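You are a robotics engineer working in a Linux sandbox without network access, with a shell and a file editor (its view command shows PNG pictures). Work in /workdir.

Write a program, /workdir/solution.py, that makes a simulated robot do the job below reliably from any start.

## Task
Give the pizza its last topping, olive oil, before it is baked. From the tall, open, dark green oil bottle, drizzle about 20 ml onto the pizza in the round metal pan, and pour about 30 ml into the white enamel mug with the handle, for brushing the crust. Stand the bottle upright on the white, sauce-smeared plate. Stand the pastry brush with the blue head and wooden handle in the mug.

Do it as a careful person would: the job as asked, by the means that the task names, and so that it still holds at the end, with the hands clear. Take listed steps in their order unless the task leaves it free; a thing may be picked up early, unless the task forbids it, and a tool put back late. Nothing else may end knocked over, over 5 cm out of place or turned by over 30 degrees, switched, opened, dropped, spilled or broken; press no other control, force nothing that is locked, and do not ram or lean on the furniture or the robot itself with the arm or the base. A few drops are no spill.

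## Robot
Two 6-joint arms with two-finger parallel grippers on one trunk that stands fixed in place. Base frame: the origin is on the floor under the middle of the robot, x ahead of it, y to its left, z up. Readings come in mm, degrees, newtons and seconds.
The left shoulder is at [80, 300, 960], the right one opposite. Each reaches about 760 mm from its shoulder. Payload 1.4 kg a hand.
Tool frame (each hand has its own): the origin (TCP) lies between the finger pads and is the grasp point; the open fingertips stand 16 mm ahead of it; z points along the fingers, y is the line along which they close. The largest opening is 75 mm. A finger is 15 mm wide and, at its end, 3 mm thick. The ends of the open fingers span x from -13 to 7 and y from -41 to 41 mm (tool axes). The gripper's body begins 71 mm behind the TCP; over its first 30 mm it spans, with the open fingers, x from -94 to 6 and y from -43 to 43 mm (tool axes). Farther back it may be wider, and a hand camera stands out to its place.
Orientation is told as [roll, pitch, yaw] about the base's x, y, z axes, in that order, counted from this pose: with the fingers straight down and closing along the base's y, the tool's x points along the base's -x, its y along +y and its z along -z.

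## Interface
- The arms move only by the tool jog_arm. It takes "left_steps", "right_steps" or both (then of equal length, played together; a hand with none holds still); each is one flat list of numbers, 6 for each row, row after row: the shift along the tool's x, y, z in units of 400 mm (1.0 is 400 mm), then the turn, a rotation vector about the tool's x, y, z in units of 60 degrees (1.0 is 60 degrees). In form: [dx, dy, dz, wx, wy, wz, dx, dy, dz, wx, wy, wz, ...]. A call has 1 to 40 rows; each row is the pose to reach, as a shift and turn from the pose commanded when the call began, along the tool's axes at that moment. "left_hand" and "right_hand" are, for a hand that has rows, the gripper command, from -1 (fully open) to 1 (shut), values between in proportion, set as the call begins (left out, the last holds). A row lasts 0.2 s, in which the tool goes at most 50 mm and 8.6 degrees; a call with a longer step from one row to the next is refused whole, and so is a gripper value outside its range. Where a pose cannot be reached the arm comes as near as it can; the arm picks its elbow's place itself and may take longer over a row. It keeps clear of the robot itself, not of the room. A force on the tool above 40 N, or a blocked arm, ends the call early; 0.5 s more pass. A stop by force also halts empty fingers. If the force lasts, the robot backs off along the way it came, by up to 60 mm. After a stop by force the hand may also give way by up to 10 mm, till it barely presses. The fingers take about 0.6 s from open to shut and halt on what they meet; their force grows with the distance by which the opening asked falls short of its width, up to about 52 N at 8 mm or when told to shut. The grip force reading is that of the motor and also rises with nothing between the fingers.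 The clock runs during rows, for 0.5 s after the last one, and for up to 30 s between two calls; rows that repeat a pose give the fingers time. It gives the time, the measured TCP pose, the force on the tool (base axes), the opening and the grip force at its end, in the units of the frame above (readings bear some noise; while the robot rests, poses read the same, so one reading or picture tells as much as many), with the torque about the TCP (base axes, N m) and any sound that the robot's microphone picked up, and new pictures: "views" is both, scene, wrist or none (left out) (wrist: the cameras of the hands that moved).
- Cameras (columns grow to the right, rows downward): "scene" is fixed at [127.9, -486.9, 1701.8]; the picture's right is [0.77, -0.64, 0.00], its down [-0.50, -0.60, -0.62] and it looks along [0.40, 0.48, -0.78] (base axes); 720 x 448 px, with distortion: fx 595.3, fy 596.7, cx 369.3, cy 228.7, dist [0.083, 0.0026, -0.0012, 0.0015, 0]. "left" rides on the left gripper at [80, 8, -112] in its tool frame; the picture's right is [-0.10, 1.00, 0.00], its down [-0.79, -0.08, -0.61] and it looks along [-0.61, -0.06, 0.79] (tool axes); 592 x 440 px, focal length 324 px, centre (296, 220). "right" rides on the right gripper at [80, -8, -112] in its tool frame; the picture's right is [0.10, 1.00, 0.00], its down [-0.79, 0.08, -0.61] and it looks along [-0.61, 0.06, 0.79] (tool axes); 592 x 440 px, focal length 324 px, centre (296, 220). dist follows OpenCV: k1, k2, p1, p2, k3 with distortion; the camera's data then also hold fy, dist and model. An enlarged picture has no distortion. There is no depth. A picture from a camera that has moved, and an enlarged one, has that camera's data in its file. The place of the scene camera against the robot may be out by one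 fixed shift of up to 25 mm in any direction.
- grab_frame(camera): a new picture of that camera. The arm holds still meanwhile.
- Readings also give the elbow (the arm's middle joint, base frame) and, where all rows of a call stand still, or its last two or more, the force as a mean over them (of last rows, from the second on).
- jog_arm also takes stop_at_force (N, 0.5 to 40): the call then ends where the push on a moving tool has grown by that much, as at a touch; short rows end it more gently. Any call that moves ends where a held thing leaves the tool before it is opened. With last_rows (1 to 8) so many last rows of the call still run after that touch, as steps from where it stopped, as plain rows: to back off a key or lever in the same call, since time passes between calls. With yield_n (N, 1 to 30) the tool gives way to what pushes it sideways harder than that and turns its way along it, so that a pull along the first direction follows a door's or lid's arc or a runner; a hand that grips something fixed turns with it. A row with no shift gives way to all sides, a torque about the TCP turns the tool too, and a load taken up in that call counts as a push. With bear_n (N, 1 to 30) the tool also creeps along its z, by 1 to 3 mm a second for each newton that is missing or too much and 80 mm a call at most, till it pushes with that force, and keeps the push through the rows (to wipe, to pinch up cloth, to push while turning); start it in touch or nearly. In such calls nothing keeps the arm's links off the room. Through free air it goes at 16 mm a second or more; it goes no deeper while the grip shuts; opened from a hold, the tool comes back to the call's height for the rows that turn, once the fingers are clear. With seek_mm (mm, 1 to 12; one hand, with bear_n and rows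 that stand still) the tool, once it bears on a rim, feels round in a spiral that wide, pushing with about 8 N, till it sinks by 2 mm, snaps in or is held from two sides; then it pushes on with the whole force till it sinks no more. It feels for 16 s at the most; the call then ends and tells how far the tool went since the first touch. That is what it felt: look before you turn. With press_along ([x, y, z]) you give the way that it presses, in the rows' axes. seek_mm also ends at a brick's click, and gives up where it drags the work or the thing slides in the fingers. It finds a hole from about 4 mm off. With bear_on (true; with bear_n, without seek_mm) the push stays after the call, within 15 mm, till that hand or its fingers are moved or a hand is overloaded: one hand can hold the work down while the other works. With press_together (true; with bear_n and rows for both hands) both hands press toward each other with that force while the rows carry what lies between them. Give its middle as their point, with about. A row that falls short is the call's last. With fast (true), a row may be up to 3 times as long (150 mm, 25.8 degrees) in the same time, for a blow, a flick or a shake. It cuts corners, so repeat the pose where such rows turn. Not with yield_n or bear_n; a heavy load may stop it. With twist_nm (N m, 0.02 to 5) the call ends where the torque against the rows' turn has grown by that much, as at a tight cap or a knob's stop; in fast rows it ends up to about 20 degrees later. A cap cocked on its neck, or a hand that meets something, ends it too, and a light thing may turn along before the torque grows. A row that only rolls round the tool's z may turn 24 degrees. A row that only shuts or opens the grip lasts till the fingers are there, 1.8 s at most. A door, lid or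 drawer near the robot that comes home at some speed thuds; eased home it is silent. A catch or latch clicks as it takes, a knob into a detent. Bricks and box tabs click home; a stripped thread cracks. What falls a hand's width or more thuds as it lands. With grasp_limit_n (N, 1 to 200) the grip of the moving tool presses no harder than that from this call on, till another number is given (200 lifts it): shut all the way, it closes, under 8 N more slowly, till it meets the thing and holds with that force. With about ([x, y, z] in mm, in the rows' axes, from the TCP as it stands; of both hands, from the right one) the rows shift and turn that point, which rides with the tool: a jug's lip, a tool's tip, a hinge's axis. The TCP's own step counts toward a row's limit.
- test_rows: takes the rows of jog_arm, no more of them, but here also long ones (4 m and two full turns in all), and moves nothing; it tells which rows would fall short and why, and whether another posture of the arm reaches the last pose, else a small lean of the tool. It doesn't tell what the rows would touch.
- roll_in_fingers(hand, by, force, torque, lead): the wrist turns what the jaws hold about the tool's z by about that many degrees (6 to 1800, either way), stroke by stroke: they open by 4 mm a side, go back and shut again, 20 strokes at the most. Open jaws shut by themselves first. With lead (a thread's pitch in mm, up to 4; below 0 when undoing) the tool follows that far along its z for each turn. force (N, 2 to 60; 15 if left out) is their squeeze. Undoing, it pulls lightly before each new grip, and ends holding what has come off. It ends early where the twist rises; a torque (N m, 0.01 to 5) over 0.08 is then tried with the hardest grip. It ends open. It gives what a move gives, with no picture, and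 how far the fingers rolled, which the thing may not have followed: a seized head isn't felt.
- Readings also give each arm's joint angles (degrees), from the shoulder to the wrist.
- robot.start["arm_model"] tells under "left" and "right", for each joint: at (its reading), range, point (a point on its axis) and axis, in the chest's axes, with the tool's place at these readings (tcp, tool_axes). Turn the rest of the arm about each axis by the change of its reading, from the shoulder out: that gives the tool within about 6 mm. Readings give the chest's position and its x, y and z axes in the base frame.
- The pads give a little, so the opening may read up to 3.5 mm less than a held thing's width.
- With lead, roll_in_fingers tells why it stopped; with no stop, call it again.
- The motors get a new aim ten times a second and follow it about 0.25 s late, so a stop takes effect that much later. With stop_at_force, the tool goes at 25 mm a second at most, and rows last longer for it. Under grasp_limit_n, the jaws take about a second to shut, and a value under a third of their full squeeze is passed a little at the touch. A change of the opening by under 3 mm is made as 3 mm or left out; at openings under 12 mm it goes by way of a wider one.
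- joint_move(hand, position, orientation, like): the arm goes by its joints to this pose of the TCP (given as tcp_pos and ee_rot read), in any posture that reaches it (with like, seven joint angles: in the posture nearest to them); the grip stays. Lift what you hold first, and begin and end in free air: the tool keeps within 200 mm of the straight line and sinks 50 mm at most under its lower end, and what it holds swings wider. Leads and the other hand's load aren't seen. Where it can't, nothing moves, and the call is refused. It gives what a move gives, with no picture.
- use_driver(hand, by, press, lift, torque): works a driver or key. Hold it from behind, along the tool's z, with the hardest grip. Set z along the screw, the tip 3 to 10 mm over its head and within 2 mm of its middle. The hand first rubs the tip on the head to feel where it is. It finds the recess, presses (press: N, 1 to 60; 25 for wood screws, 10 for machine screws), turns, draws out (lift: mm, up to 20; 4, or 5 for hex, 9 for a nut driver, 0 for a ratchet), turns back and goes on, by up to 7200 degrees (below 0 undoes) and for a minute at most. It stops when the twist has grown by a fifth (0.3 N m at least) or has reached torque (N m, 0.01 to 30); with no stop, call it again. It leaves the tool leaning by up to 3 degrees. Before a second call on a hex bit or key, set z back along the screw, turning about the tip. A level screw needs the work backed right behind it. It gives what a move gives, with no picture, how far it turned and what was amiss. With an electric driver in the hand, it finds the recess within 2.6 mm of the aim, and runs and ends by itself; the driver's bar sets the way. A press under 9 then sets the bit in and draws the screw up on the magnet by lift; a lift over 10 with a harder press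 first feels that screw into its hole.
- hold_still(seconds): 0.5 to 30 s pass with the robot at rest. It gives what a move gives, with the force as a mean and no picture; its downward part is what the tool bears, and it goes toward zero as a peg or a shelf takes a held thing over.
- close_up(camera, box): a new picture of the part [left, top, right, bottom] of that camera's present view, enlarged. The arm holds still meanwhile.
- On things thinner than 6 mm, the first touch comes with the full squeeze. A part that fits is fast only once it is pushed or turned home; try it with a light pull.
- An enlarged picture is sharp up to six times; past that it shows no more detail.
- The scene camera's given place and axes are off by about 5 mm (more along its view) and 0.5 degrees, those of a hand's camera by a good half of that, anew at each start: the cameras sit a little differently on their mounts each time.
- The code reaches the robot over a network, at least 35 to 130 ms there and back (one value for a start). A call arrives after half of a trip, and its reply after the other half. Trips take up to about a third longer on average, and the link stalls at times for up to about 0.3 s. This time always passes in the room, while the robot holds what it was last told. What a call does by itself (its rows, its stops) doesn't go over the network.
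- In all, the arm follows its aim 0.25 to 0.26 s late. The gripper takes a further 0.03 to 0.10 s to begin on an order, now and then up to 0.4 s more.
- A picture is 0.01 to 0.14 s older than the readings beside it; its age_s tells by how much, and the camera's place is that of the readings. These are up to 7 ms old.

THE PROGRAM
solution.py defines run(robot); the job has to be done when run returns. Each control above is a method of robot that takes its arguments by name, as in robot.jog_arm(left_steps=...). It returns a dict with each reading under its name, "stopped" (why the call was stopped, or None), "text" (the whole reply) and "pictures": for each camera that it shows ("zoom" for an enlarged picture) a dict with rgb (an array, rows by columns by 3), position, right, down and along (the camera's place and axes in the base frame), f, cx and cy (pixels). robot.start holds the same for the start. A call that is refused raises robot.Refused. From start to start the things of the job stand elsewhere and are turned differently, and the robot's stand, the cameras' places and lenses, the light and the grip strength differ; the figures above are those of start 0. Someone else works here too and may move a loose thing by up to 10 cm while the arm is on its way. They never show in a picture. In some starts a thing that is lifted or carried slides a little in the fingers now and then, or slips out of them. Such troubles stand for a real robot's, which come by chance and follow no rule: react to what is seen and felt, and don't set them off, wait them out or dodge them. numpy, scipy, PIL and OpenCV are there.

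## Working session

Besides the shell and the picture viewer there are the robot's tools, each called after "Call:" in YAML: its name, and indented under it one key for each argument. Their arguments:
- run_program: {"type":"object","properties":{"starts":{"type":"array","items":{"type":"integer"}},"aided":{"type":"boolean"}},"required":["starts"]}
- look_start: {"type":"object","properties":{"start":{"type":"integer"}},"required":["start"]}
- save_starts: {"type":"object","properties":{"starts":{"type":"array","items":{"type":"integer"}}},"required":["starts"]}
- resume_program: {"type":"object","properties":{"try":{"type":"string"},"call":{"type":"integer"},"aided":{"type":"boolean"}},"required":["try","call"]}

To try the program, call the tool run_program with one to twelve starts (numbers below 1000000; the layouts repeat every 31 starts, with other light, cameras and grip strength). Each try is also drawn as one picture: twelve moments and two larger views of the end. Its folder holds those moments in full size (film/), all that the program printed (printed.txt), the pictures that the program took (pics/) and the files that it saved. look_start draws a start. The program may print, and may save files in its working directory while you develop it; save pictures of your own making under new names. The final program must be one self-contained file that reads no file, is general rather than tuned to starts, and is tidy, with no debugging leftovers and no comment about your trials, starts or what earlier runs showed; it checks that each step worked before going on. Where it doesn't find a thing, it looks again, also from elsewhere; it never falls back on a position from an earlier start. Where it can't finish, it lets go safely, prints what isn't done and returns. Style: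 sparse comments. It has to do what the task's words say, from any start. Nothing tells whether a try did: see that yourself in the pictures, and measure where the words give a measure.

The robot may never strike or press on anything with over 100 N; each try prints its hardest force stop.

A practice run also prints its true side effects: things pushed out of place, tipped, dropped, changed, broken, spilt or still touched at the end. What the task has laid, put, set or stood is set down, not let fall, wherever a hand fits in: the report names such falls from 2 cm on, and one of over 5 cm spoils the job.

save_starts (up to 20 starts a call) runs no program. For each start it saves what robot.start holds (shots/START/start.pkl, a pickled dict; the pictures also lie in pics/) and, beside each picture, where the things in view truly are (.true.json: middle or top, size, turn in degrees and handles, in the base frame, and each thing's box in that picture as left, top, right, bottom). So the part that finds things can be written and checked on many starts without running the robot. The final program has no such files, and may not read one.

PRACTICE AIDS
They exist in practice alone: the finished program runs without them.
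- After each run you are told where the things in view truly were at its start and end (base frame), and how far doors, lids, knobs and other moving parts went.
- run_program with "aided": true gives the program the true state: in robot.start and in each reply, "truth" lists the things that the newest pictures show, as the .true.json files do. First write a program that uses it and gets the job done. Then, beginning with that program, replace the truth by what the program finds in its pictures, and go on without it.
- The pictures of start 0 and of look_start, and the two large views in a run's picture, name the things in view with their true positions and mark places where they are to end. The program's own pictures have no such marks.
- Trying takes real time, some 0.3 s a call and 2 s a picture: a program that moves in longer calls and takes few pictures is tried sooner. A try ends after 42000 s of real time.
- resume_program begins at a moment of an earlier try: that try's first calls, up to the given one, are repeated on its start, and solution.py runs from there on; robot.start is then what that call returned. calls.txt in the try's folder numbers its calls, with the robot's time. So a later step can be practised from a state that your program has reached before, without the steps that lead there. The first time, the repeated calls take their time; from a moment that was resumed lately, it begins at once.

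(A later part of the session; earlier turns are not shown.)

```bash
cd /workdir/src && cat bench.py oil.py
```

```text
HIGH, LOW = 80.0, 38.0
MIDDLE, HALF = (560.0, 100.0), 620.0
THINGS = ("pan", "plate", "mug", "bottle", "brush")
POSTS = (("pan", 185.0, 46.0), ("plate", 101.0, 20.0), ("mug", 46.0, 80.0), ("mug", 78.0, 70.0),
         ("bottle", 39.0, 205.0), ("bottle", 16.0, 290.0))
# For each thing: the height to look at, and the camera's wished rise and distance.
SIGHTS = {"pan": (44.0, (50.0, 12.0), (480.0, 60.0)), "plate": (15.0, (45.0, 12.0), (400.0, 70.0)),
          "mug": (70.0, (50.0, 12.0), (340.0, 60.0)), "bottle": (140.0, (22.0, 9.0), (450.0, 50.0)),
          "brush": (5.0, (60.0, 12.0), (380.0, 60.0))}


class Bench:
    """Both arms, and the poses of the things that stand on the table."""

    def __init__(self, robot):
        self.arms = [Arm(robot, hand) for hand in SIDE]
        self.table, self.at, self.clutter, self.lost = None, {}, None, False

    def other(self, arm):
        return self.arms[arm is self.arms[0]]

    def space(self, arm, floor=HIGH, without=(), alone=False, also=(), gap=None):
        posts = [[*self.at[name][:2, 3], radius, self.table + top] for name, radius, top in POSTS
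                 if name in self.at and name not in without]
        other = self.other(arm)
        spheres = [np.reshape(also, (-1, 4))] + ([] if alone else [other.spheres(other.aim)])
        return Space(arm, self.table + floor, posts, np.vstack(spheres), gap)

    def travel(self, arm, goal):
        """Go through free air to these joint angles; a held bottle stays upright."""
        other, loaded = self.other(arm), arm.weight > 2.0
        axis = unit(arm.held[-1, :3] - arm.held[0, :3]) if loaded else None
        upright = lambda q: not loaded or fk(arm.hand, q)[2, :3] @ axis > 0.93
        path = self.space(arm).route(arm.aim, goal, allowed=upright)
        if path is None and not len(other.held) and abs(other.aim - REST).max() > 1.0:
            self.travel(other, REST)
            path = self.space(arm).route(arm.aim, goal, allowed=upright)
        if path is None:
            raise Failure(f"no free way for the {arm.hand} arm")
        arm.follow(path, speed=0.7 if loaded else 1.0, rest=1)

    def watch(self, eye, target, rise, far, headings=None, busy=(), seed=0):
        """Bring a camera to see the target, clear of the joint angles (busy) that the other arm will have."""
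        other = self.other(eye)
        taken = [other.spheres(q) for q in busy] or [other.spheres(other.aim)]
        hidden = [sphere for sphere in taken[-1] if np.linalg.norm(sphere[:3] - target) > sphere[3] + 25.0]
        if "bottle" in self.at and np.linalg.norm((self.at["bottle"][:3, 3] - target)[:2]) > 60.0:
            hidden += list(np.c_[apply(self.at["bottle"], BOTTLE_BALLS[:, :3]), BOTTLE_BALLS[:, 3] + 20.0])
        space = self.space(eye, also=np.vstack(taken))
        for q in itertools.islice(viewpoints(space, target, rise, far, headings, hidden, seed), 0, 12, 3):
            path = self.space(eye).route(eye.aim, q)
            if path:
                eye.follow(path, rest=1)
                return True
        return False

    def picture(self, eye, target, zoom=1.0, of_load=False):
        """A view without the other arm and, unless that is what is looked at, its load."""
        view, other = eye.look(target, zoom), self.other(eye)
        view.hide(other.spheres(other.aim)[len(other.held) * of_load:], apply(inv(view.T), target)[2])
        return view

    def sight(self, name):
        return np.array([*self.at[name][:2, 3], self.table + SIGHTS[name][0]])

    def recognise(self, name, views, half, middle=None):
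        """The thing's pose within half (mm) of the middle, or else of its last place; None if it is not seen."""
        middle = np.array([*(self.at[name][:2, 3] if middle is None else middle), self.table])
        near = half < 30.0
        if name == "brush":
            found, score = find_brush(views, middle, half, self.at[name] if near else None)
            return found if score > (0.55 if near else 0.33) else None
        if name == "bottle":
            found, score = fit_bottle(views, self.at[name], half, (-8.0, 0.0, 8.0)) if near else find_bottle(views, middle, half)
            return found if score > 0.28 else None
        feet = [foot for foot, _ in rim_candidates(name, views, middle, half, 3)] + [middle] * near
        foot, share = max((fit_rim(name, views, foot, 0.5) for foot in feet), key=lambda fit: fit[1])
        return shifted(foot) if share > 0.42 else None

    def round_of_views(self, arms, poses, go):
        views = []
        for arm, q in itertools.product(arms, poses):
            go(arm, q)
            views.append(arm.look())
        return views

    def survey(self):
        """Look over the table, calibrate both arms on what they see and find the things."""
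        for arm in self.arms:
            rise(arm, 1085.0)
        for arm in sorted(self.arms, key=lambda arm: -abs(arm.told[1, 3])):
            arm.follow([REST])
        views = []
        for poses in (SURVEY, SURVEY_AGAIN):
            views += self.round_of_views(self.arms, poses, lambda arm, q: arm.follow([q], rest=1))
            self.table = calibrate(self.arms, views, MIDDLE, HALF)
            for arm in self.arms:
                arm.aim = arm.joints()
            found = {name: self.recognise(name, views, HALF, MIDDLE) for name in THINGS}
            self.at = {name: T for name, T in found.items() if T is not None}
            if len(self.at) == len(THINGS):
                self.clutter = clutter_map(views, np.array([*MIDDLE, self.table]), HALF)
                return
        raise Failure("did not find the " + ", ".join(name for name in THINGS if name not in self.at))

    def locate(self, name):
        """Find a thing anew near its last place, from more and more sides."""
        views, target = [], self.sight(name)
        eyes = sorted((arm for arm in self.arms if not len(arm.held)), key=lambda arm: np.linalg.norm(shoulder_of(arm.hand) - target))
        _, up, far = SIGHTS[name]
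        for n in range(6):
            eye = eyes[n % len(eyes)]
            wish = ([n * 137.0], 45.0) if views else None
            if self.watch(eye, target, up, (far[0] + 30.0 + 15.0 * n, far[1]), wish, seed=n):
                views.append(self.picture(eye, target))
                found = self.recognise(name, views[-3:], 140.0 + 30.0 * n) if len(views) > (name == "bottle") else None
                if found is not None:
                    self.at[name] = found
                    return
        raise Failure(f"lost sight of the {name}")

    def still_there(self, name, eyes, planned):
        """Look again and keep what is seen; tells whether a plan made for that pose still holds."""
        found = self.recognise(name, [self.picture(eye, self.sight(name)) for eye in eyes], 12.0)
        if found is not None:
            self.at[name] = found
        self.lost = found is None
        return not self.lost and np.linalg.norm((found - planned)[:2, 3]) < 16.0 and angle(found, planned) < 12.0

    def reach(self, arm, name, steps, gap=75.0):
        """Go through the steps (tool poses in the thing's frame), looking before each; False if the thing has moved."""
        planned, other = self.at[name], self.other(arm)
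        goals = [arm.solve(planned @ step)[0] for step in steps]
        eyes = [arm]
        if name == "bottle":
            sides = [heading_of((planned @ steps[-1])[:, 2]) + turn for turn in (-75.0, 75.0)]
            if abs(arm.aim - REST).max() > 1.0:
                self.travel(arm, REST)
            eyes += [other] * self.watch(other, self.sight(name), *SIGHTS[name][1:], (sides, 25.0), goals)
        self.travel(arm, goals[0])
        for k, step in enumerate(steps[1:]):
            if not self.still_there(name, eyes, planned) or arm.solve(self.at[name] @ steps[-1])[1] < -3.0:
                self.withdraw(arm, [planned @ back for back in steps[:k + 1]])
                if self.lost:
                    self.locate(name)
                return False
            if gap < 75.0 and k == len(steps) - 2:
                arm.open(gap)
            arm.glide(self.at[name] @ step, speed=0.4)
            if name == "bottle" or k < len(steps) - 2:
                arm.settle()
        return True

    def withdraw(self, arm, poses):
        """Back along the poses from the last to the first, keeping the offset that the tool has from the last."""
        offset = arm.pose_at(arm.aim) @ inv(poses[-1])
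        if len(poses) > 1:
            arm.follow([arm.solve(offset @ T)[0] for T in poses[-2::-1]], speed=0.5)


CELLS = np.array([[x, y, z] for z in np.arange(BOTTOM + 1.0, TALL, 2.0)
                  for half, power in [[np.interp(z, SECTIONS[:, 0], column) for column in SECTIONS.T[1:]]]
                  for x in np.arange(-29.0, 30.0, 2.0) for y in np.arange(-29.0, 30.0, 2.0)
                  if abs(x) ** power + abs(y) ** power < (half - WALL) ** power])
MOUTH = 10.0
BLURS = (2.0, 0.9, 0.4)


def volume_under(up, height):
    """Millilitres in the bottle below a level plane; up is the vertical in the bottle's frame."""
    return 0.008 * np.clip((height - CELLS @ up) / 2.0 + 0.5, 0.0, 1.0).sum()


def onset_tilt(volume, spin):
    """The tilt at which this much oil reaches the lip."""
    tilts = np.arange(100.0, 45.0, -1.0)
    ups = [(ry(tilt) @ rz(spin))[2] for tilt in tilts]
    return float(np.interp(volume, [volume_under(up, TALL * up[2] - MOUTH * math.hypot(*up[:2])) for up in ups], tilts))


class Print:
    """The label as it was first seen. By it the bottle is found again to a fraction of a millimetre."""

    def __init__(self, view, B):
        eye, self.parts = apply(inv(B), view.T[:3, 3]), {}
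        for blur, step in zip(BLURS, (2.5, 1.3, 0.8)):
            points = np.array([[x, side * face_at(x), z] for side, half, _, (low, high) in LABELS if side * eye[1] > 0.0
                               for x in np.arange(1.0 - half, half, step) for z in np.arange(low, high + 2.0, step)])
            tone, free = self.detail(view, B, points, blur).T
            self.parts[blur] = points[free > 0.99], tone[free > 0.99]

    @staticmethod
    def detail(view, B, points, blur, shifts=0.0):
        if ("print", blur) not in view.fields:
            grey, pixels = view.log.mean(2), blur * view.f / np.linalg.norm(apply(B, 130.0 * UP) - view.T[:3, 3])
            tone = cv2.GaussianBlur(grey, (0, 0), pixels) - cv2.GaussianBlur(grey, (0, 0), 2.5 * pixels)
            view.fields["print", blur] = np.dstack([np.tanh(6.0 * tone), cv2.erode(view.free, np.ones((9, 9)))])
        return sample(view.fields["print", blur], view.project(apply(B, points) + shifts))

    def score(self, views, B, blur, shifts=np.zeros((1, 3))):
        points, first = self.parts[blur]
        tone, free = np.moveaxis(self.detail(views[-1], B, points, blur, shifts[:, None]), -1, 0)
        return (tone * free) @ first / np.sqrt(((tone**2 * free).sum(1) + 1.0) * (free @ first**2 + 0.1 * first @ first))


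def fit_held(score, views, B, labels, drop, aside):
    """The pose and score of a held bottle near B, whose y is the fingers' closing line: it slides and turns about that.

    It is sought up to drop mm lower, and about aside mm along y."""
    moved = lambda x: B @ shifted(GRIP_HEIGHT * UP + x[:3]) @ pose(turned(x[3:]), np.zeros(3)) @ shifted(-GRIP_HEIGHT * UP)
    slides = np.array(list(itertools.product(range(-12, 13, 3), {0, 3 * (aside // 3), -3 * (aside // 3)}, range(-drop, 10, 3))), float)
    starts = []
    for turn in np.arange(-12.0, 13.0, 3.0):
        values = score(views, moved(np.array([0, 0, 0, 0, turn, 0])) @ labels, BLURS[0], slides @ B[:3, :3].T)
        values -= 0.001 * np.linalg.norm(slides, axis=1) + 0.002 * abs(turn)
        starts.append((values.max(), np.r_[slides[values.argmax()], 0.0, turn, 0.0]))
    fits = []
    for _, x in sorted(starts, key=lambda start: -start[0])[:2]:
        for blur in BLURS:
            def agreement(step):
                y = x + step
                return score(views, moved(y) @ labels, blur)[0] - 0.004 * ((y[[1, 3, 5]] / [aside, 0.7, 1.2]) ** 2).sum()
            step, value = climb(agreement, blur * np.array([1.0, 1.0, 1.0, 0.3, 0.5, 0.5]), 3)
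            x = x + step
        fits.append((moved(x), value))
    return max(fits, key=lambda fit: fit[1])


def oil_level(view, B, levels):
    """The level at which the oil's edge draws a bright orange line on the near wall; None if that is in doubt."""
    eye, up = apply(inv(B), view.T[:3, 3]), B[2, :3]
    rings = np.array([section(z, WALL, 180) for z in levels])
    rings[..., 2] -= rings[..., :2] @ up[:2] / up[2]
    normals = unit(np.cross(np.roll(rings, -1, 1) - np.roll(rings, 1, 1), UP))
    open_ = (normals * unit((eye - rings) * [1, 1, 0])).sum(2) > 0.3
    glass = rings + unit(eye - rings) * 1.4 * WALL
    for side, half, _, (_, top) in LABELS:
        open_ &= (side * glass[..., 1] < 0.0) | (abs(glass[..., 0]) > half + 1.5) | (glass[..., 2] > top + 3.0)
    pixel = view.f / np.linalg.norm(eye - rings[len(rings) // 2].mean(0))
    tones = cv2.GaussianBlur(view.log, (0, 0), max(0.6, 0.2 * pixel)) @ np.float32([[7.0, 16.0], [0.0, 0.0], [0.0, -16.0]])
    below, on, above = (sample(tones, view.project(apply(B, rings + rise * UP))) for rise in (-1.2, 0.0, 1.2))
    open_ &= sample(view.free, view.project(apply(B, rings))) > 0.99
    share = (np.clip((on - np.maximum(below, above)).min(2), 0.0, 1.0) * open_).sum(1) / (open_.sum(1) + 10.0)
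    apart = abs(levels - levels[share.argmax()])
    level = float(np.average(levels, weights=share**2 * (apart < 1.0) + 1e-12))
    return level if share.max() > max(0.12, 1.7 * share[apart > 2.5].max()) else None
```

```bash
cd /workdir/src && cat job.py; cat dbg.py x6.py x7.py
```

```text
BOTTLE_WEIGHT, BOTTLE_CENTRE, PLATE_WELL = 8.9, 108.0, 9.0
NOTHING = np.zeros((0, 4))


class Job(Bench):
    def __init__(self, robot):
        super().__init__(robot)
        # The arm with the bottle, the bottle's pose in its tool (x is the way of approach), and its turn to the labels.
        self.holder, self.inside, self.labels = None, None, None
        # Its pose in the tool as last seen, its label's print, and the headings and heights from which to look at it.
        self.seen, self.print, self.angles = None, None, [(108.0, 150.0), (122.0, 185.0), (96.0, 165.0), (130.0, 135.0)]

    def grasp(self, arm, narrowest, widest):
        arm.open(0.0, rows=6)
        if narrowest < arm.gap < widest:
            return True
        arm.open(75.0)
        return False

    def lift_bottle(self, arm, inside, by):
        del self.at["bottle"]
        arm.aim = arm.joints()
        arm.hold(inside, BOTTLE_BALLS, BOTTLE_WEIGHT, BOTTLE_CENTRE)
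        arm.glide(shifted(by * UP) @ arm.pose_at(arm.aim), speed=0.25, ease=6)
        arm.weigh()

    def stand_bottle(self, arm, inside, T):
        """Lower the bottle until it stands, near the tool pose T, hand its weight over and let go."""
        arm.glide(shifted(9.0 * UP) @ T, speed=0.3)
        arm.settle()
        for depth in np.arange(-3.0, 34.0, 4.0):
            arm.glide(shifted(-depth * UP) @ T, speed=0.2, ease=2)
            if arm.miss()[2] < -6.0:
                break
        else:
            raise Failure("found nothing under the bottle")
        T = shifted((arm.tool()[2, 3] - T[2, 3]) * UP) @ T
        arm.hold(inside, NOTHING, 0.0, 0.0)
        arm.glide(T, speed=0.2, ease=6)
        arm.settle(tries=2)
        self.at["bottle"] = arm.tool() @ inside
        arm.open(75.0, rows=5)

    def later_worth(self, arm, grip):
        """How well both pours and the landing go with this grip."""
        space = self.space(arm, LOW, ["bottle"], alone=True)
        with holding(arm, inv(grip), BOTTLE_BALLS, BOTTLE_WEIGHT, BOTTLE_CENTRE):
            value = worth(choose(landing_options(space, apply(self.at["plate"], PLATE_WELL * UP), inv(grip)))) + 0.15
            for name in ("pan", "mug"):
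                if value > -0.5:
                    value = min(value, worth(choose(tipping_options(space, name, self.at[name][:3, 3], inv(grip), 84.0))) + 0.3)
        return value

    def take_bottle(self):
        for attempt in range(7):
            grips = [(arm, side_grip(pitch)) for arm in self.arms for pitch in (12.0, 16.0, 20.0, 23.0)]
            grips = [(arm, grip, value) for arm, grip in grips for value in [self.later_worth(arm, grip)] if value > -0.5]
            if not grips:
                raise Failure("no arm reaches the pizza, the mug and the plate with the bottle")

            def best_grasp(B):
                found = [(choose(grasp_options(self.space(arm, LOW, ["bottle"], alone=True), B, grip)), arm, grip, value)
                         for arm, grip, value in grips]
                return max(((min(worth(way), value) + 0.1 * (worth(way) + value), arm, grip, way) for way, arm, grip, value in found),
                           key=lambda option: option[0])

            value, arm, grip, way = best_grasp(self.at["bottle"])
            if (way is None or way[0] < 0.15) and attempt < 4 and self.shift_bottle(lambda B: best_grasp(B)[0] - max(0.0, value)):
                continue
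            if way is None:
                break
            steps, face = way[1]
            if self.reach(arm, "bottle", steps):
                if self.grasp(arm, 55.0, 67.0):
                    self.holder, self.inside, self.labels = arm, inv(grip), inv(face)
                    self.lift_bottle(arm, self.inside, 100.0)
                    return
                self.withdraw(arm, steps_at(self.at["bottle"], steps))
                self.locate("bottle")
        raise Failure("could not take the bottle")

    def free_places(self, name, outline, moves):
        """(cost, pose) of places for a thing, by the clutter under its outline where it does not lie already."""
        start = self.at[name]
        posts = np.array([[*self.at[other][:2, 3], radius] for other, radius, _ in POSTS if other != name and other in self.at])
        for dx, dy, turn in moves:
            goal = shifted([dx, dy, 0.0]) @ start @ standing([0, 0, 0, turn])
            points = apply(goal, outline)
            if (np.linalg.norm(points[:, None, :2] - posts[:, :2], axis=2) > posts[:, 2]).all():
                new = np.linalg.norm(points[:, None] - apply(start, outline), axis=2).min(1) > 8.0
                yield 1.5 * (self.clutter(points) * new).mean() + math.hypot(dx, dy) / 500.0 + abs(turn) / 600.0, goal

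    def shift(self, name, places, grips, benefit, gap):
        """Take a thing that lies badly for its use, and choose a better place: (arm, steps, goal), or None."""
        start, options = self.at[name], []
        for arm in self.arms:
            space = self.space(arm, LOW, [name], alone=True, gap=gap)
            usable = [(cost, steps) for cost, steps in grips if ease(space, steps_at(start, steps)) > 0.0]
            for cost, goal in places if usable else ():
                carry = functools.cache(functools.partial(lambda *what: choose(carry_options(*what)), space, start, goal, usable))
                rate = lambda enough, carry=carry, goal=goal: min(worth(carry()), benefit(goal)) if worth(carry()) > enough else -1.0
                options.append((cost, rate, (arm, carry, goal)))
        best = choose(options)
        return best and (best[1][0], best[1][1]()[1], best[1][2])

    def shift_bottle(self, benefit):
        outline = np.vstack([ring(np.zeros(3), radius, 6 * k + 1) for k, radius in enumerate((0.0, 16.0, 32.0, 48.0))])
        moves = itertools.product(range(-60, 121, 30), range(-120, 121, 30), (0.0, -22.0, 22.0, -45.0, 45.0))
        plan = self.shift("bottle", list(self.free_places("bottle", outline, moves)), list(neck_grips()), benefit, None)
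        if not plan:
            return False
        arm, steps, goal = plan
        if self.reach(arm, "bottle", steps):
            if self.grasp(arm, 20.0, 34.0):
                self.lift_bottle(arm, inv(steps[-1]), CARRY)
                arm.glide(shifted(CARRY * UP) @ goal @ steps[-1], speed=0.3)
                self.stand_bottle(arm, inv(steps[-1]), goal @ steps[-1])
            self.withdraw(arm, steps_at(self.at["bottle"], steps))
        return True

    def hover(self, arm, name, plan):
        """Bring a held thing to the first of the tool poses that plan() gives, with the other camera on the vessel.

        Gives the vessel's pose for which the plan was made, and the plan."""
        eye = self.other(arm)
        for _ in range(4):
            planned, way = self.at[name], plan()
            if way is None:
                raise Failure(f"the {name} is out of reach")
            goals = [arm.solve(T)[0] for T in way[1][0]]
            watching = self.watch(eye, self.sight(name), *SIGHTS[name][1:], None, goals[::-1])
            self.travel(arm, goals[0])
            if not watching:
                self.locate(name)
            if self.still_there(name, [eye], planned):
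                return planned, way[1]
            if self.lost:
                self.locate(name)
        raise Failure(f"the {name} does not stay in its place")

    def gauge(self, low=80.0, high=215.0):
        """Show the bottle to the other camera: notes how it sits in the hand, and gives the oil's level."""
        arm, eye, s = self.holder, self.other(self.holder), SIDE[self.holder.hand]
        B = standing([480.0, 0.0, self.table + 110.0, 65.0 * s])
        for turn, height in list(self.angles):
            q, target = arm.solve(B @ inv(self.inside))[0], apply(B, height * UP)
            if self.watch(eye, target, (25.0, 3.0), (260.0, 25.0), ([turn * s], 6.0), [q]):
                self.travel(arm, q)
                arm.settle()
                views = [self.picture(eye, target, zoom, True) for zoom in (1.0, 2.0)]
                if self.print:
                    found, score = fit_held(self.print.score, views, arm.tool() @ self.seen, self.labels, 36, 0.7)
                else:
                    found, score = fit_held(bottle_score, views, arm.tool() @ self.inside, self.labels, 21, 3.0)
                level = oil_level(views[1], found @ self.labels, np.arange(low, high, 0.2))
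                if score > (0.45 if self.print else 0.2):
                    self.refit(inv(arm.tool()) @ found)
                    if level is not None:
                        self.print = self.print or Print(views[1], found @ self.labels)
                        return level
            self.angles.append(self.angles.pop(0))
        raise Failure("cannot see the oil's level")

    def refit(self, seen):
        """Follow a slide of the bottle between the fingers."""
        middle, turn = GRIP_HEIGHT * UP, rotvec(self.inside[:3, :3].T @ seen[:3, :3])[1]
        self.seen, slide = seen, (apply(inv(self.inside) @ seen, middle) - middle) * [1, 0, 1]
        if np.linalg.norm(slide) > 3.0 or abs(turn) > 1.5:
            self.inside = self.inside @ pose(ry(turn), middle + slide) @ shifted(-middle)
            self.holder.hold(self.inside, BOTTLE_BALLS, self.holder.weight, BOTTLE_CENTRE)

    def tipping(self, name, volume):
        arm = self.holder
        best = choose(tipping_options(self.space(arm, LOW, alone=True), name, self.at[name][:3, 3], self.inside, onset_tilt(volume, 90.0)))
        return best and (best[0], ([best[1].at(*stage) @ inv(self.inside) for stage in best[1].stages()], best[1]))

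    def pour(self, name, tip, planned, tilt, seconds, along):
        """Roll the wrist to this tilt for so long, in one stroke; False if the vessel has moved before."""
        arm, by = self.holder, self.at[name] @ inv(planned)
        joints = lambda tilt, across: arm.solve(by @ tip.at(tilt, across, along) @ inv(self.inside))[0]
        tilt_of = lambda T: math.degrees(math.acos(T[2] @ self.inside[:, 2]))
        first, last, roll = joints(tilt, -1.0), joints(tilt, 1.0), np.eye(6)[5]
        roll /= tilt_of(arm.pose_at(first + roll)) - tilt_of(arm.pose_at(first))
        tilts, across = np.linspace(0.0, tilt - 20.0, 14), -1.0
        arm.follow([joints(t, across) for t in tilts] + [first - 9.0 * roll], speed=0.6, ease=5, rest=2)
        there = self.still_there(name, [self.other(arm)], planned)
        if there:
            late, across = tilt_of(arm.pose_at(arm.aim)) - tilt_of(arm.tool()), 1.0
            self.late = late; log('probe', '%.2f' % late, roll[5], arm.miss(), arm.aim - arm.joints(), apply(arm.tool() @ self.inside, TALL * UP))
            time = np.arange(0.2, seconds + 2.7, 0.2)
            turns = np.interp(time, [0.0, 0.8, 1.4, 1.4 + seconds, 2.2 + seconds], [-9.0, late - 2.5, late, late, -9.0])
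            arm.play(first + np.outer(turns, roll) + np.outer(time / time[-1], last - first), rest=6)
        arm.follow([joints(t, across * t / tilts[-1]) for t in tilts[::-1]], speed=0.6)
        return there

    def put_bottle(self):
        arm = self.holder
        plan = lambda: choose(landing_options(self.space(arm, LOW, alone=True), apply(self.at["plate"], PLATE_WELL * UP), self.inside))
        planned, (down, out) = self.hover(arm, "plate", plan)
        down = [self.at["plate"] @ inv(planned) @ T for T in down]
        arm.follow([arm.solve(T)[0] for T in down[:2]], speed=0.4)
        self.stand_bottle(arm, self.inside, down[-1])
        self.at["bottle"] = self.at["bottle"] @ self.labels
        self.holder = None
        self.withdraw(arm, out)
        self.travel(arm, REST)

    def take_brush(self):
        """Gives the arm that holds the brush and the brush's pose in its tool."""
        for attempt in range(7):
            options = []
            for arm in self.arms:
                spaces = self.space(arm, LOW, alone=True, gap=BRUSH_GAP), self.space(arm, LOW, alone=True)
                for cost, steps in brush_grips((-58.0, -25.0), (0.0, -15.0, 15.0, -30.0, -42.0), (0.0, -14.0, 14.0)):
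                    into = functools.cache(functools.partial(
                        lambda *what: worth(choose(mug_options(*what))), spaces[1], self.at["mug"][:3, 3], inv(steps[-1])))
                    options.append((cost, spaces[0], into, (arm, steps)))

            def best_grasp(K):
                def rate(space, into, steps, enough):
                    value = ease(space, steps_at(K, steps), enough)
                    return min(value, into()) if value > 0.0 else value
                return choose((cost, functools.partial(rate, space, into, way[1]), way) for cost, space, into, way in options)

            way = best_grasp(self.at["brush"])
            if worth(way) < 0.05 and attempt < 5 and self.shift_brush(lambda K: worth(best_grasp(K)) - max(0.0, worth(way))):
                continue
            if way is None:
                break
            arm, steps = way[1]
            if self.pick_brush(arm, steps):
                self.withdraw(arm, steps_at(self.at.pop("brush"), steps))
                return arm, inv(steps[-1])
        raise Failure("could not take the brush")

    def pick_brush(self, arm, steps):
        if not self.reach(arm, "brush", steps, BRUSH_GAP):
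            return False
        for depth in np.arange(8.0, 33.0, 6.0):
            before = arm.tool()[2, 3]
            arm.glide(shifted(-depth * UP) @ self.at["brush"] @ steps[-1], speed=0.2, ease=2)
            if before - arm.tool()[2, 3] < 2.0 and arm.miss()[2] < -9.0:
                break
        if self.grasp(arm, 8.0, 24.0):
            arm.hold(inv(steps[-1]), BRUSH_BALLS, 0.0, 0.0)
            return True
        self.withdraw(arm, steps_at(self.at["brush"], steps))
        self.locate("brush")
        return False

    def shift_brush(self, benefit):
        outline = np.array([[u, v, 0.0] for u in range(-110, 111, 10) for v in (-24, -12, 0, 12, 24)])
        moves = itertools.product(range(-180, 61, 30), range(-90, 91, 30), range(-90, 91, 30))
        grips = list(brush_grips((15.0, -15.0), range(-45, 46, 15), range(-30, 31, 15)))
        plan = self.shift("brush", list(self.free_places("brush", outline, moves)), grips, benefit, BRUSH_GAP)
        if not plan:
            return False
        arm, steps, goal = plan
        if self.pick_brush(arm, steps):
            for T, rise in ((self.at["brush"], CARRY), (goal, CARRY), (goal, -2.0)):
                arm.glide(shifted(rise * UP) @ T @ steps[-1], speed=0.4)
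            self.at["brush"] = goal
            arm.hold(np.eye(4), NOTHING, 0.0, 0.0)
            arm.open(BRUSH_GAP)
            self.withdraw(arm, steps_at(goal, steps))
            arm.open(75.0)
        return True

    def put_brush(self):
        arm, inside = self.take_brush()

        def plan():
            with holding(arm, inside, NOTHING, 0.0):
                return choose(mug_options(self.space(arm, LOW, alone=True), self.at["mug"][:3, 3], inside))

        planned, (poses, _) = self.hover(arm, "mug", plan)
        poses = [self.at["mug"] @ inv(planned) @ T for T in poses]
        arm.glide(poses[0])
        arm.settle()
        arm.glide(poses[1], speed=0.4)
        arm.settle()
        arm.glide(poses[2], speed=0.3)
        arm.settle(2.5, 2)
        arm.hold(inside, NOTHING, 0.0, 0.0)
        arm.open(50.0, rows=6)
        arm.glide(poses[3], speed=0.4)


import pickle, time as _time
np.set_printoptions(precision=1, suppress=True, linewidth=170)
REC = {'views': [], 'notes': []}
LOGF = open('log.txt', 'w')
def log(*a):
    print(*a, file=LOGF); LOGF.flush()
def note(tag, **k):
    REC['notes'].append((tag, len(REC['views']), k))
_look = Arm.look
def _traced(self, *a, **k):
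    import sys
    v = _look(self, *a, **k)
    v.n = len(REC['views']); f = sys._getframe(1); names = []
    while f and len(names) < 4:
        names.append(f.f_code.co_name); f = f.f_back
    REC['views'].append(dict(v=v, by=names, clock=self.clock, truth=REC.get('truth')))
    return v
Arm.look = _traced
class Spy:
    def __init__(s, robot): s.r = robot; s.start = robot.start; s.Refused = robot.Refused; s.n = 0; REC['truth0'] = REC['truth'] = robot.start.get('truth'); REC['calls'] = []
    def __getattr__(s, n):
        f = getattr(s.r, n)
        def g(**k):
            r = f(**k); s.n += 1
            if r.get('truth'): REC['truth'] = r['truth']
            REC['calls'].append((n, k, {a: b for a, b in r.items() if a != 'pictures'}))
            return r
        return g
def dump(arms):
    out = dict(REC); out.pop('arm', 0); out['views'] = []
    for e in REC['views']:
        v = e['v']
        out['views'].append(dict(hand=v.arm.hand, q=v.q, told=v.told, T=v.T, f=v.f, centre=v.centre, by=e['by'], clock=e['clock'], truth=e['truth'], sig=v.rgb[::97, ::89].copy()))
    out['error'] = {a.hand: a.error for a in arms}; out['mount'] = {a.hand: a.mount for a in arms}
    pickle.dump(out, open('rec.pkl', 'wb'))


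def traced(cls, name, show=lambda a, r: r):
    f = getattr(cls, name) if isinstance(cls, type) else globals()[name]
    def g(*a, **k):
        t = _time.time(); r = f(*a, **k); log(name, show(a, r), 'n%d' % len(REC['views'])); return r
    if isinstance(cls, type): setattr(cls, name, g)
    else: globals()[name] = g
pz = lambda T: None if T is None else np.r_[T[:3, 3], heading_of(T[:, 0])]
traced(None, 'fit_bottle', lambda a, r: (pz(r[0]), round(r[1], 2)))
traced(None, 'find_brush', lambda a, r: (pz(r[0]), round(r[1], 2)))
traced(None, 'fit_held', lambda a, r: (note('gauge', B=a[2], labels=a[3], C=r[0], sp=REC['arm'].spheres(REC['arm'].aim)[7:]) or '', apply(inv(a[2]) @ r[0], 135 * UP) - 135 * UP, rotvec((inv(a[2]) @ r[0])[:3, :3]), round(r[1], 2)))
traced(None, 'oil_level')
traced(Bench, 'recognise', lambda a, r: (a[1], pz(r)))
traced(Bench, 'watch', lambda a, r: (a[1].hand, r, a[1].aim))
traced(Arm, 'settle', lambda a, r: (a[0].hand, a[0].clock, a[0].tool()[:3, 3], a[0].miss()))
traced(Arm, 'glide', lambda a, r: (a[0].hand, a[0].clock, a[0].tool()[:3, 3], a[0].miss()))
traced(Arm, 'open', lambda a, r: (a[0].hand, a[0].clock, a[0].gap, a[0].miss()))
traced(Arm, 'weigh', lambda a, r: a[0].weight)


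def run(robot):
    robot = Spy(robot); job = Job(robot)
    try:
        job.survey(); log('table', job.table, {n: pz(T) for n, T in job.at.items()})
        job.take_bottle(); REC['arm'] = job.holder; V = volume_under(UP, job.gauge())
        for name, tests in (('pan', ((-1.0, 1.0), (2.5, 1.0), (3.5, 1.0), (3.5, 1.0), (3.5, 2.0))), ('mug', ((2.5, 1.0), (3.5, 1.0), (3.5, 1.0), (4.5, 0.6), (3.0, 3.0)))):
            way, at = job.tipping(name, V), job.at[name]
            for n, (over, seconds) in enumerate(tests):
                job.hover(job.holder, name, lambda: way); tip = way[1][1]
                on = onset_tilt(V, tip.spin)
                ok = job.pour(name, tip, at, on + over, seconds, (0, 1, -1, .5, -.5)[n])
                W = volume_under(UP, job.gauge())
                log('PASS', name, ok, 'spin %d V %.1f onset %.2f over %.1f T %.1f late %.2f -> %.1f' % (tip.spin, V, on, over, seconds, job.late, V - W)); job.holder.weight -= 0.009 * (V - W); V = W
        job.put_bottle()
        eye = job.arms[0]; job.watch(eye, job.sight('mug'), (55.0, 5.0), (250.0, 30.0)); eye.look(job.sight('mug') - 40 * UP, 2.0)
        job.put_brush()
        for a in job.arms: job.travel(a, REST)
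    except Failure as e:
        print('FAIL', e)
    finally:
        dump(job.arms)
```

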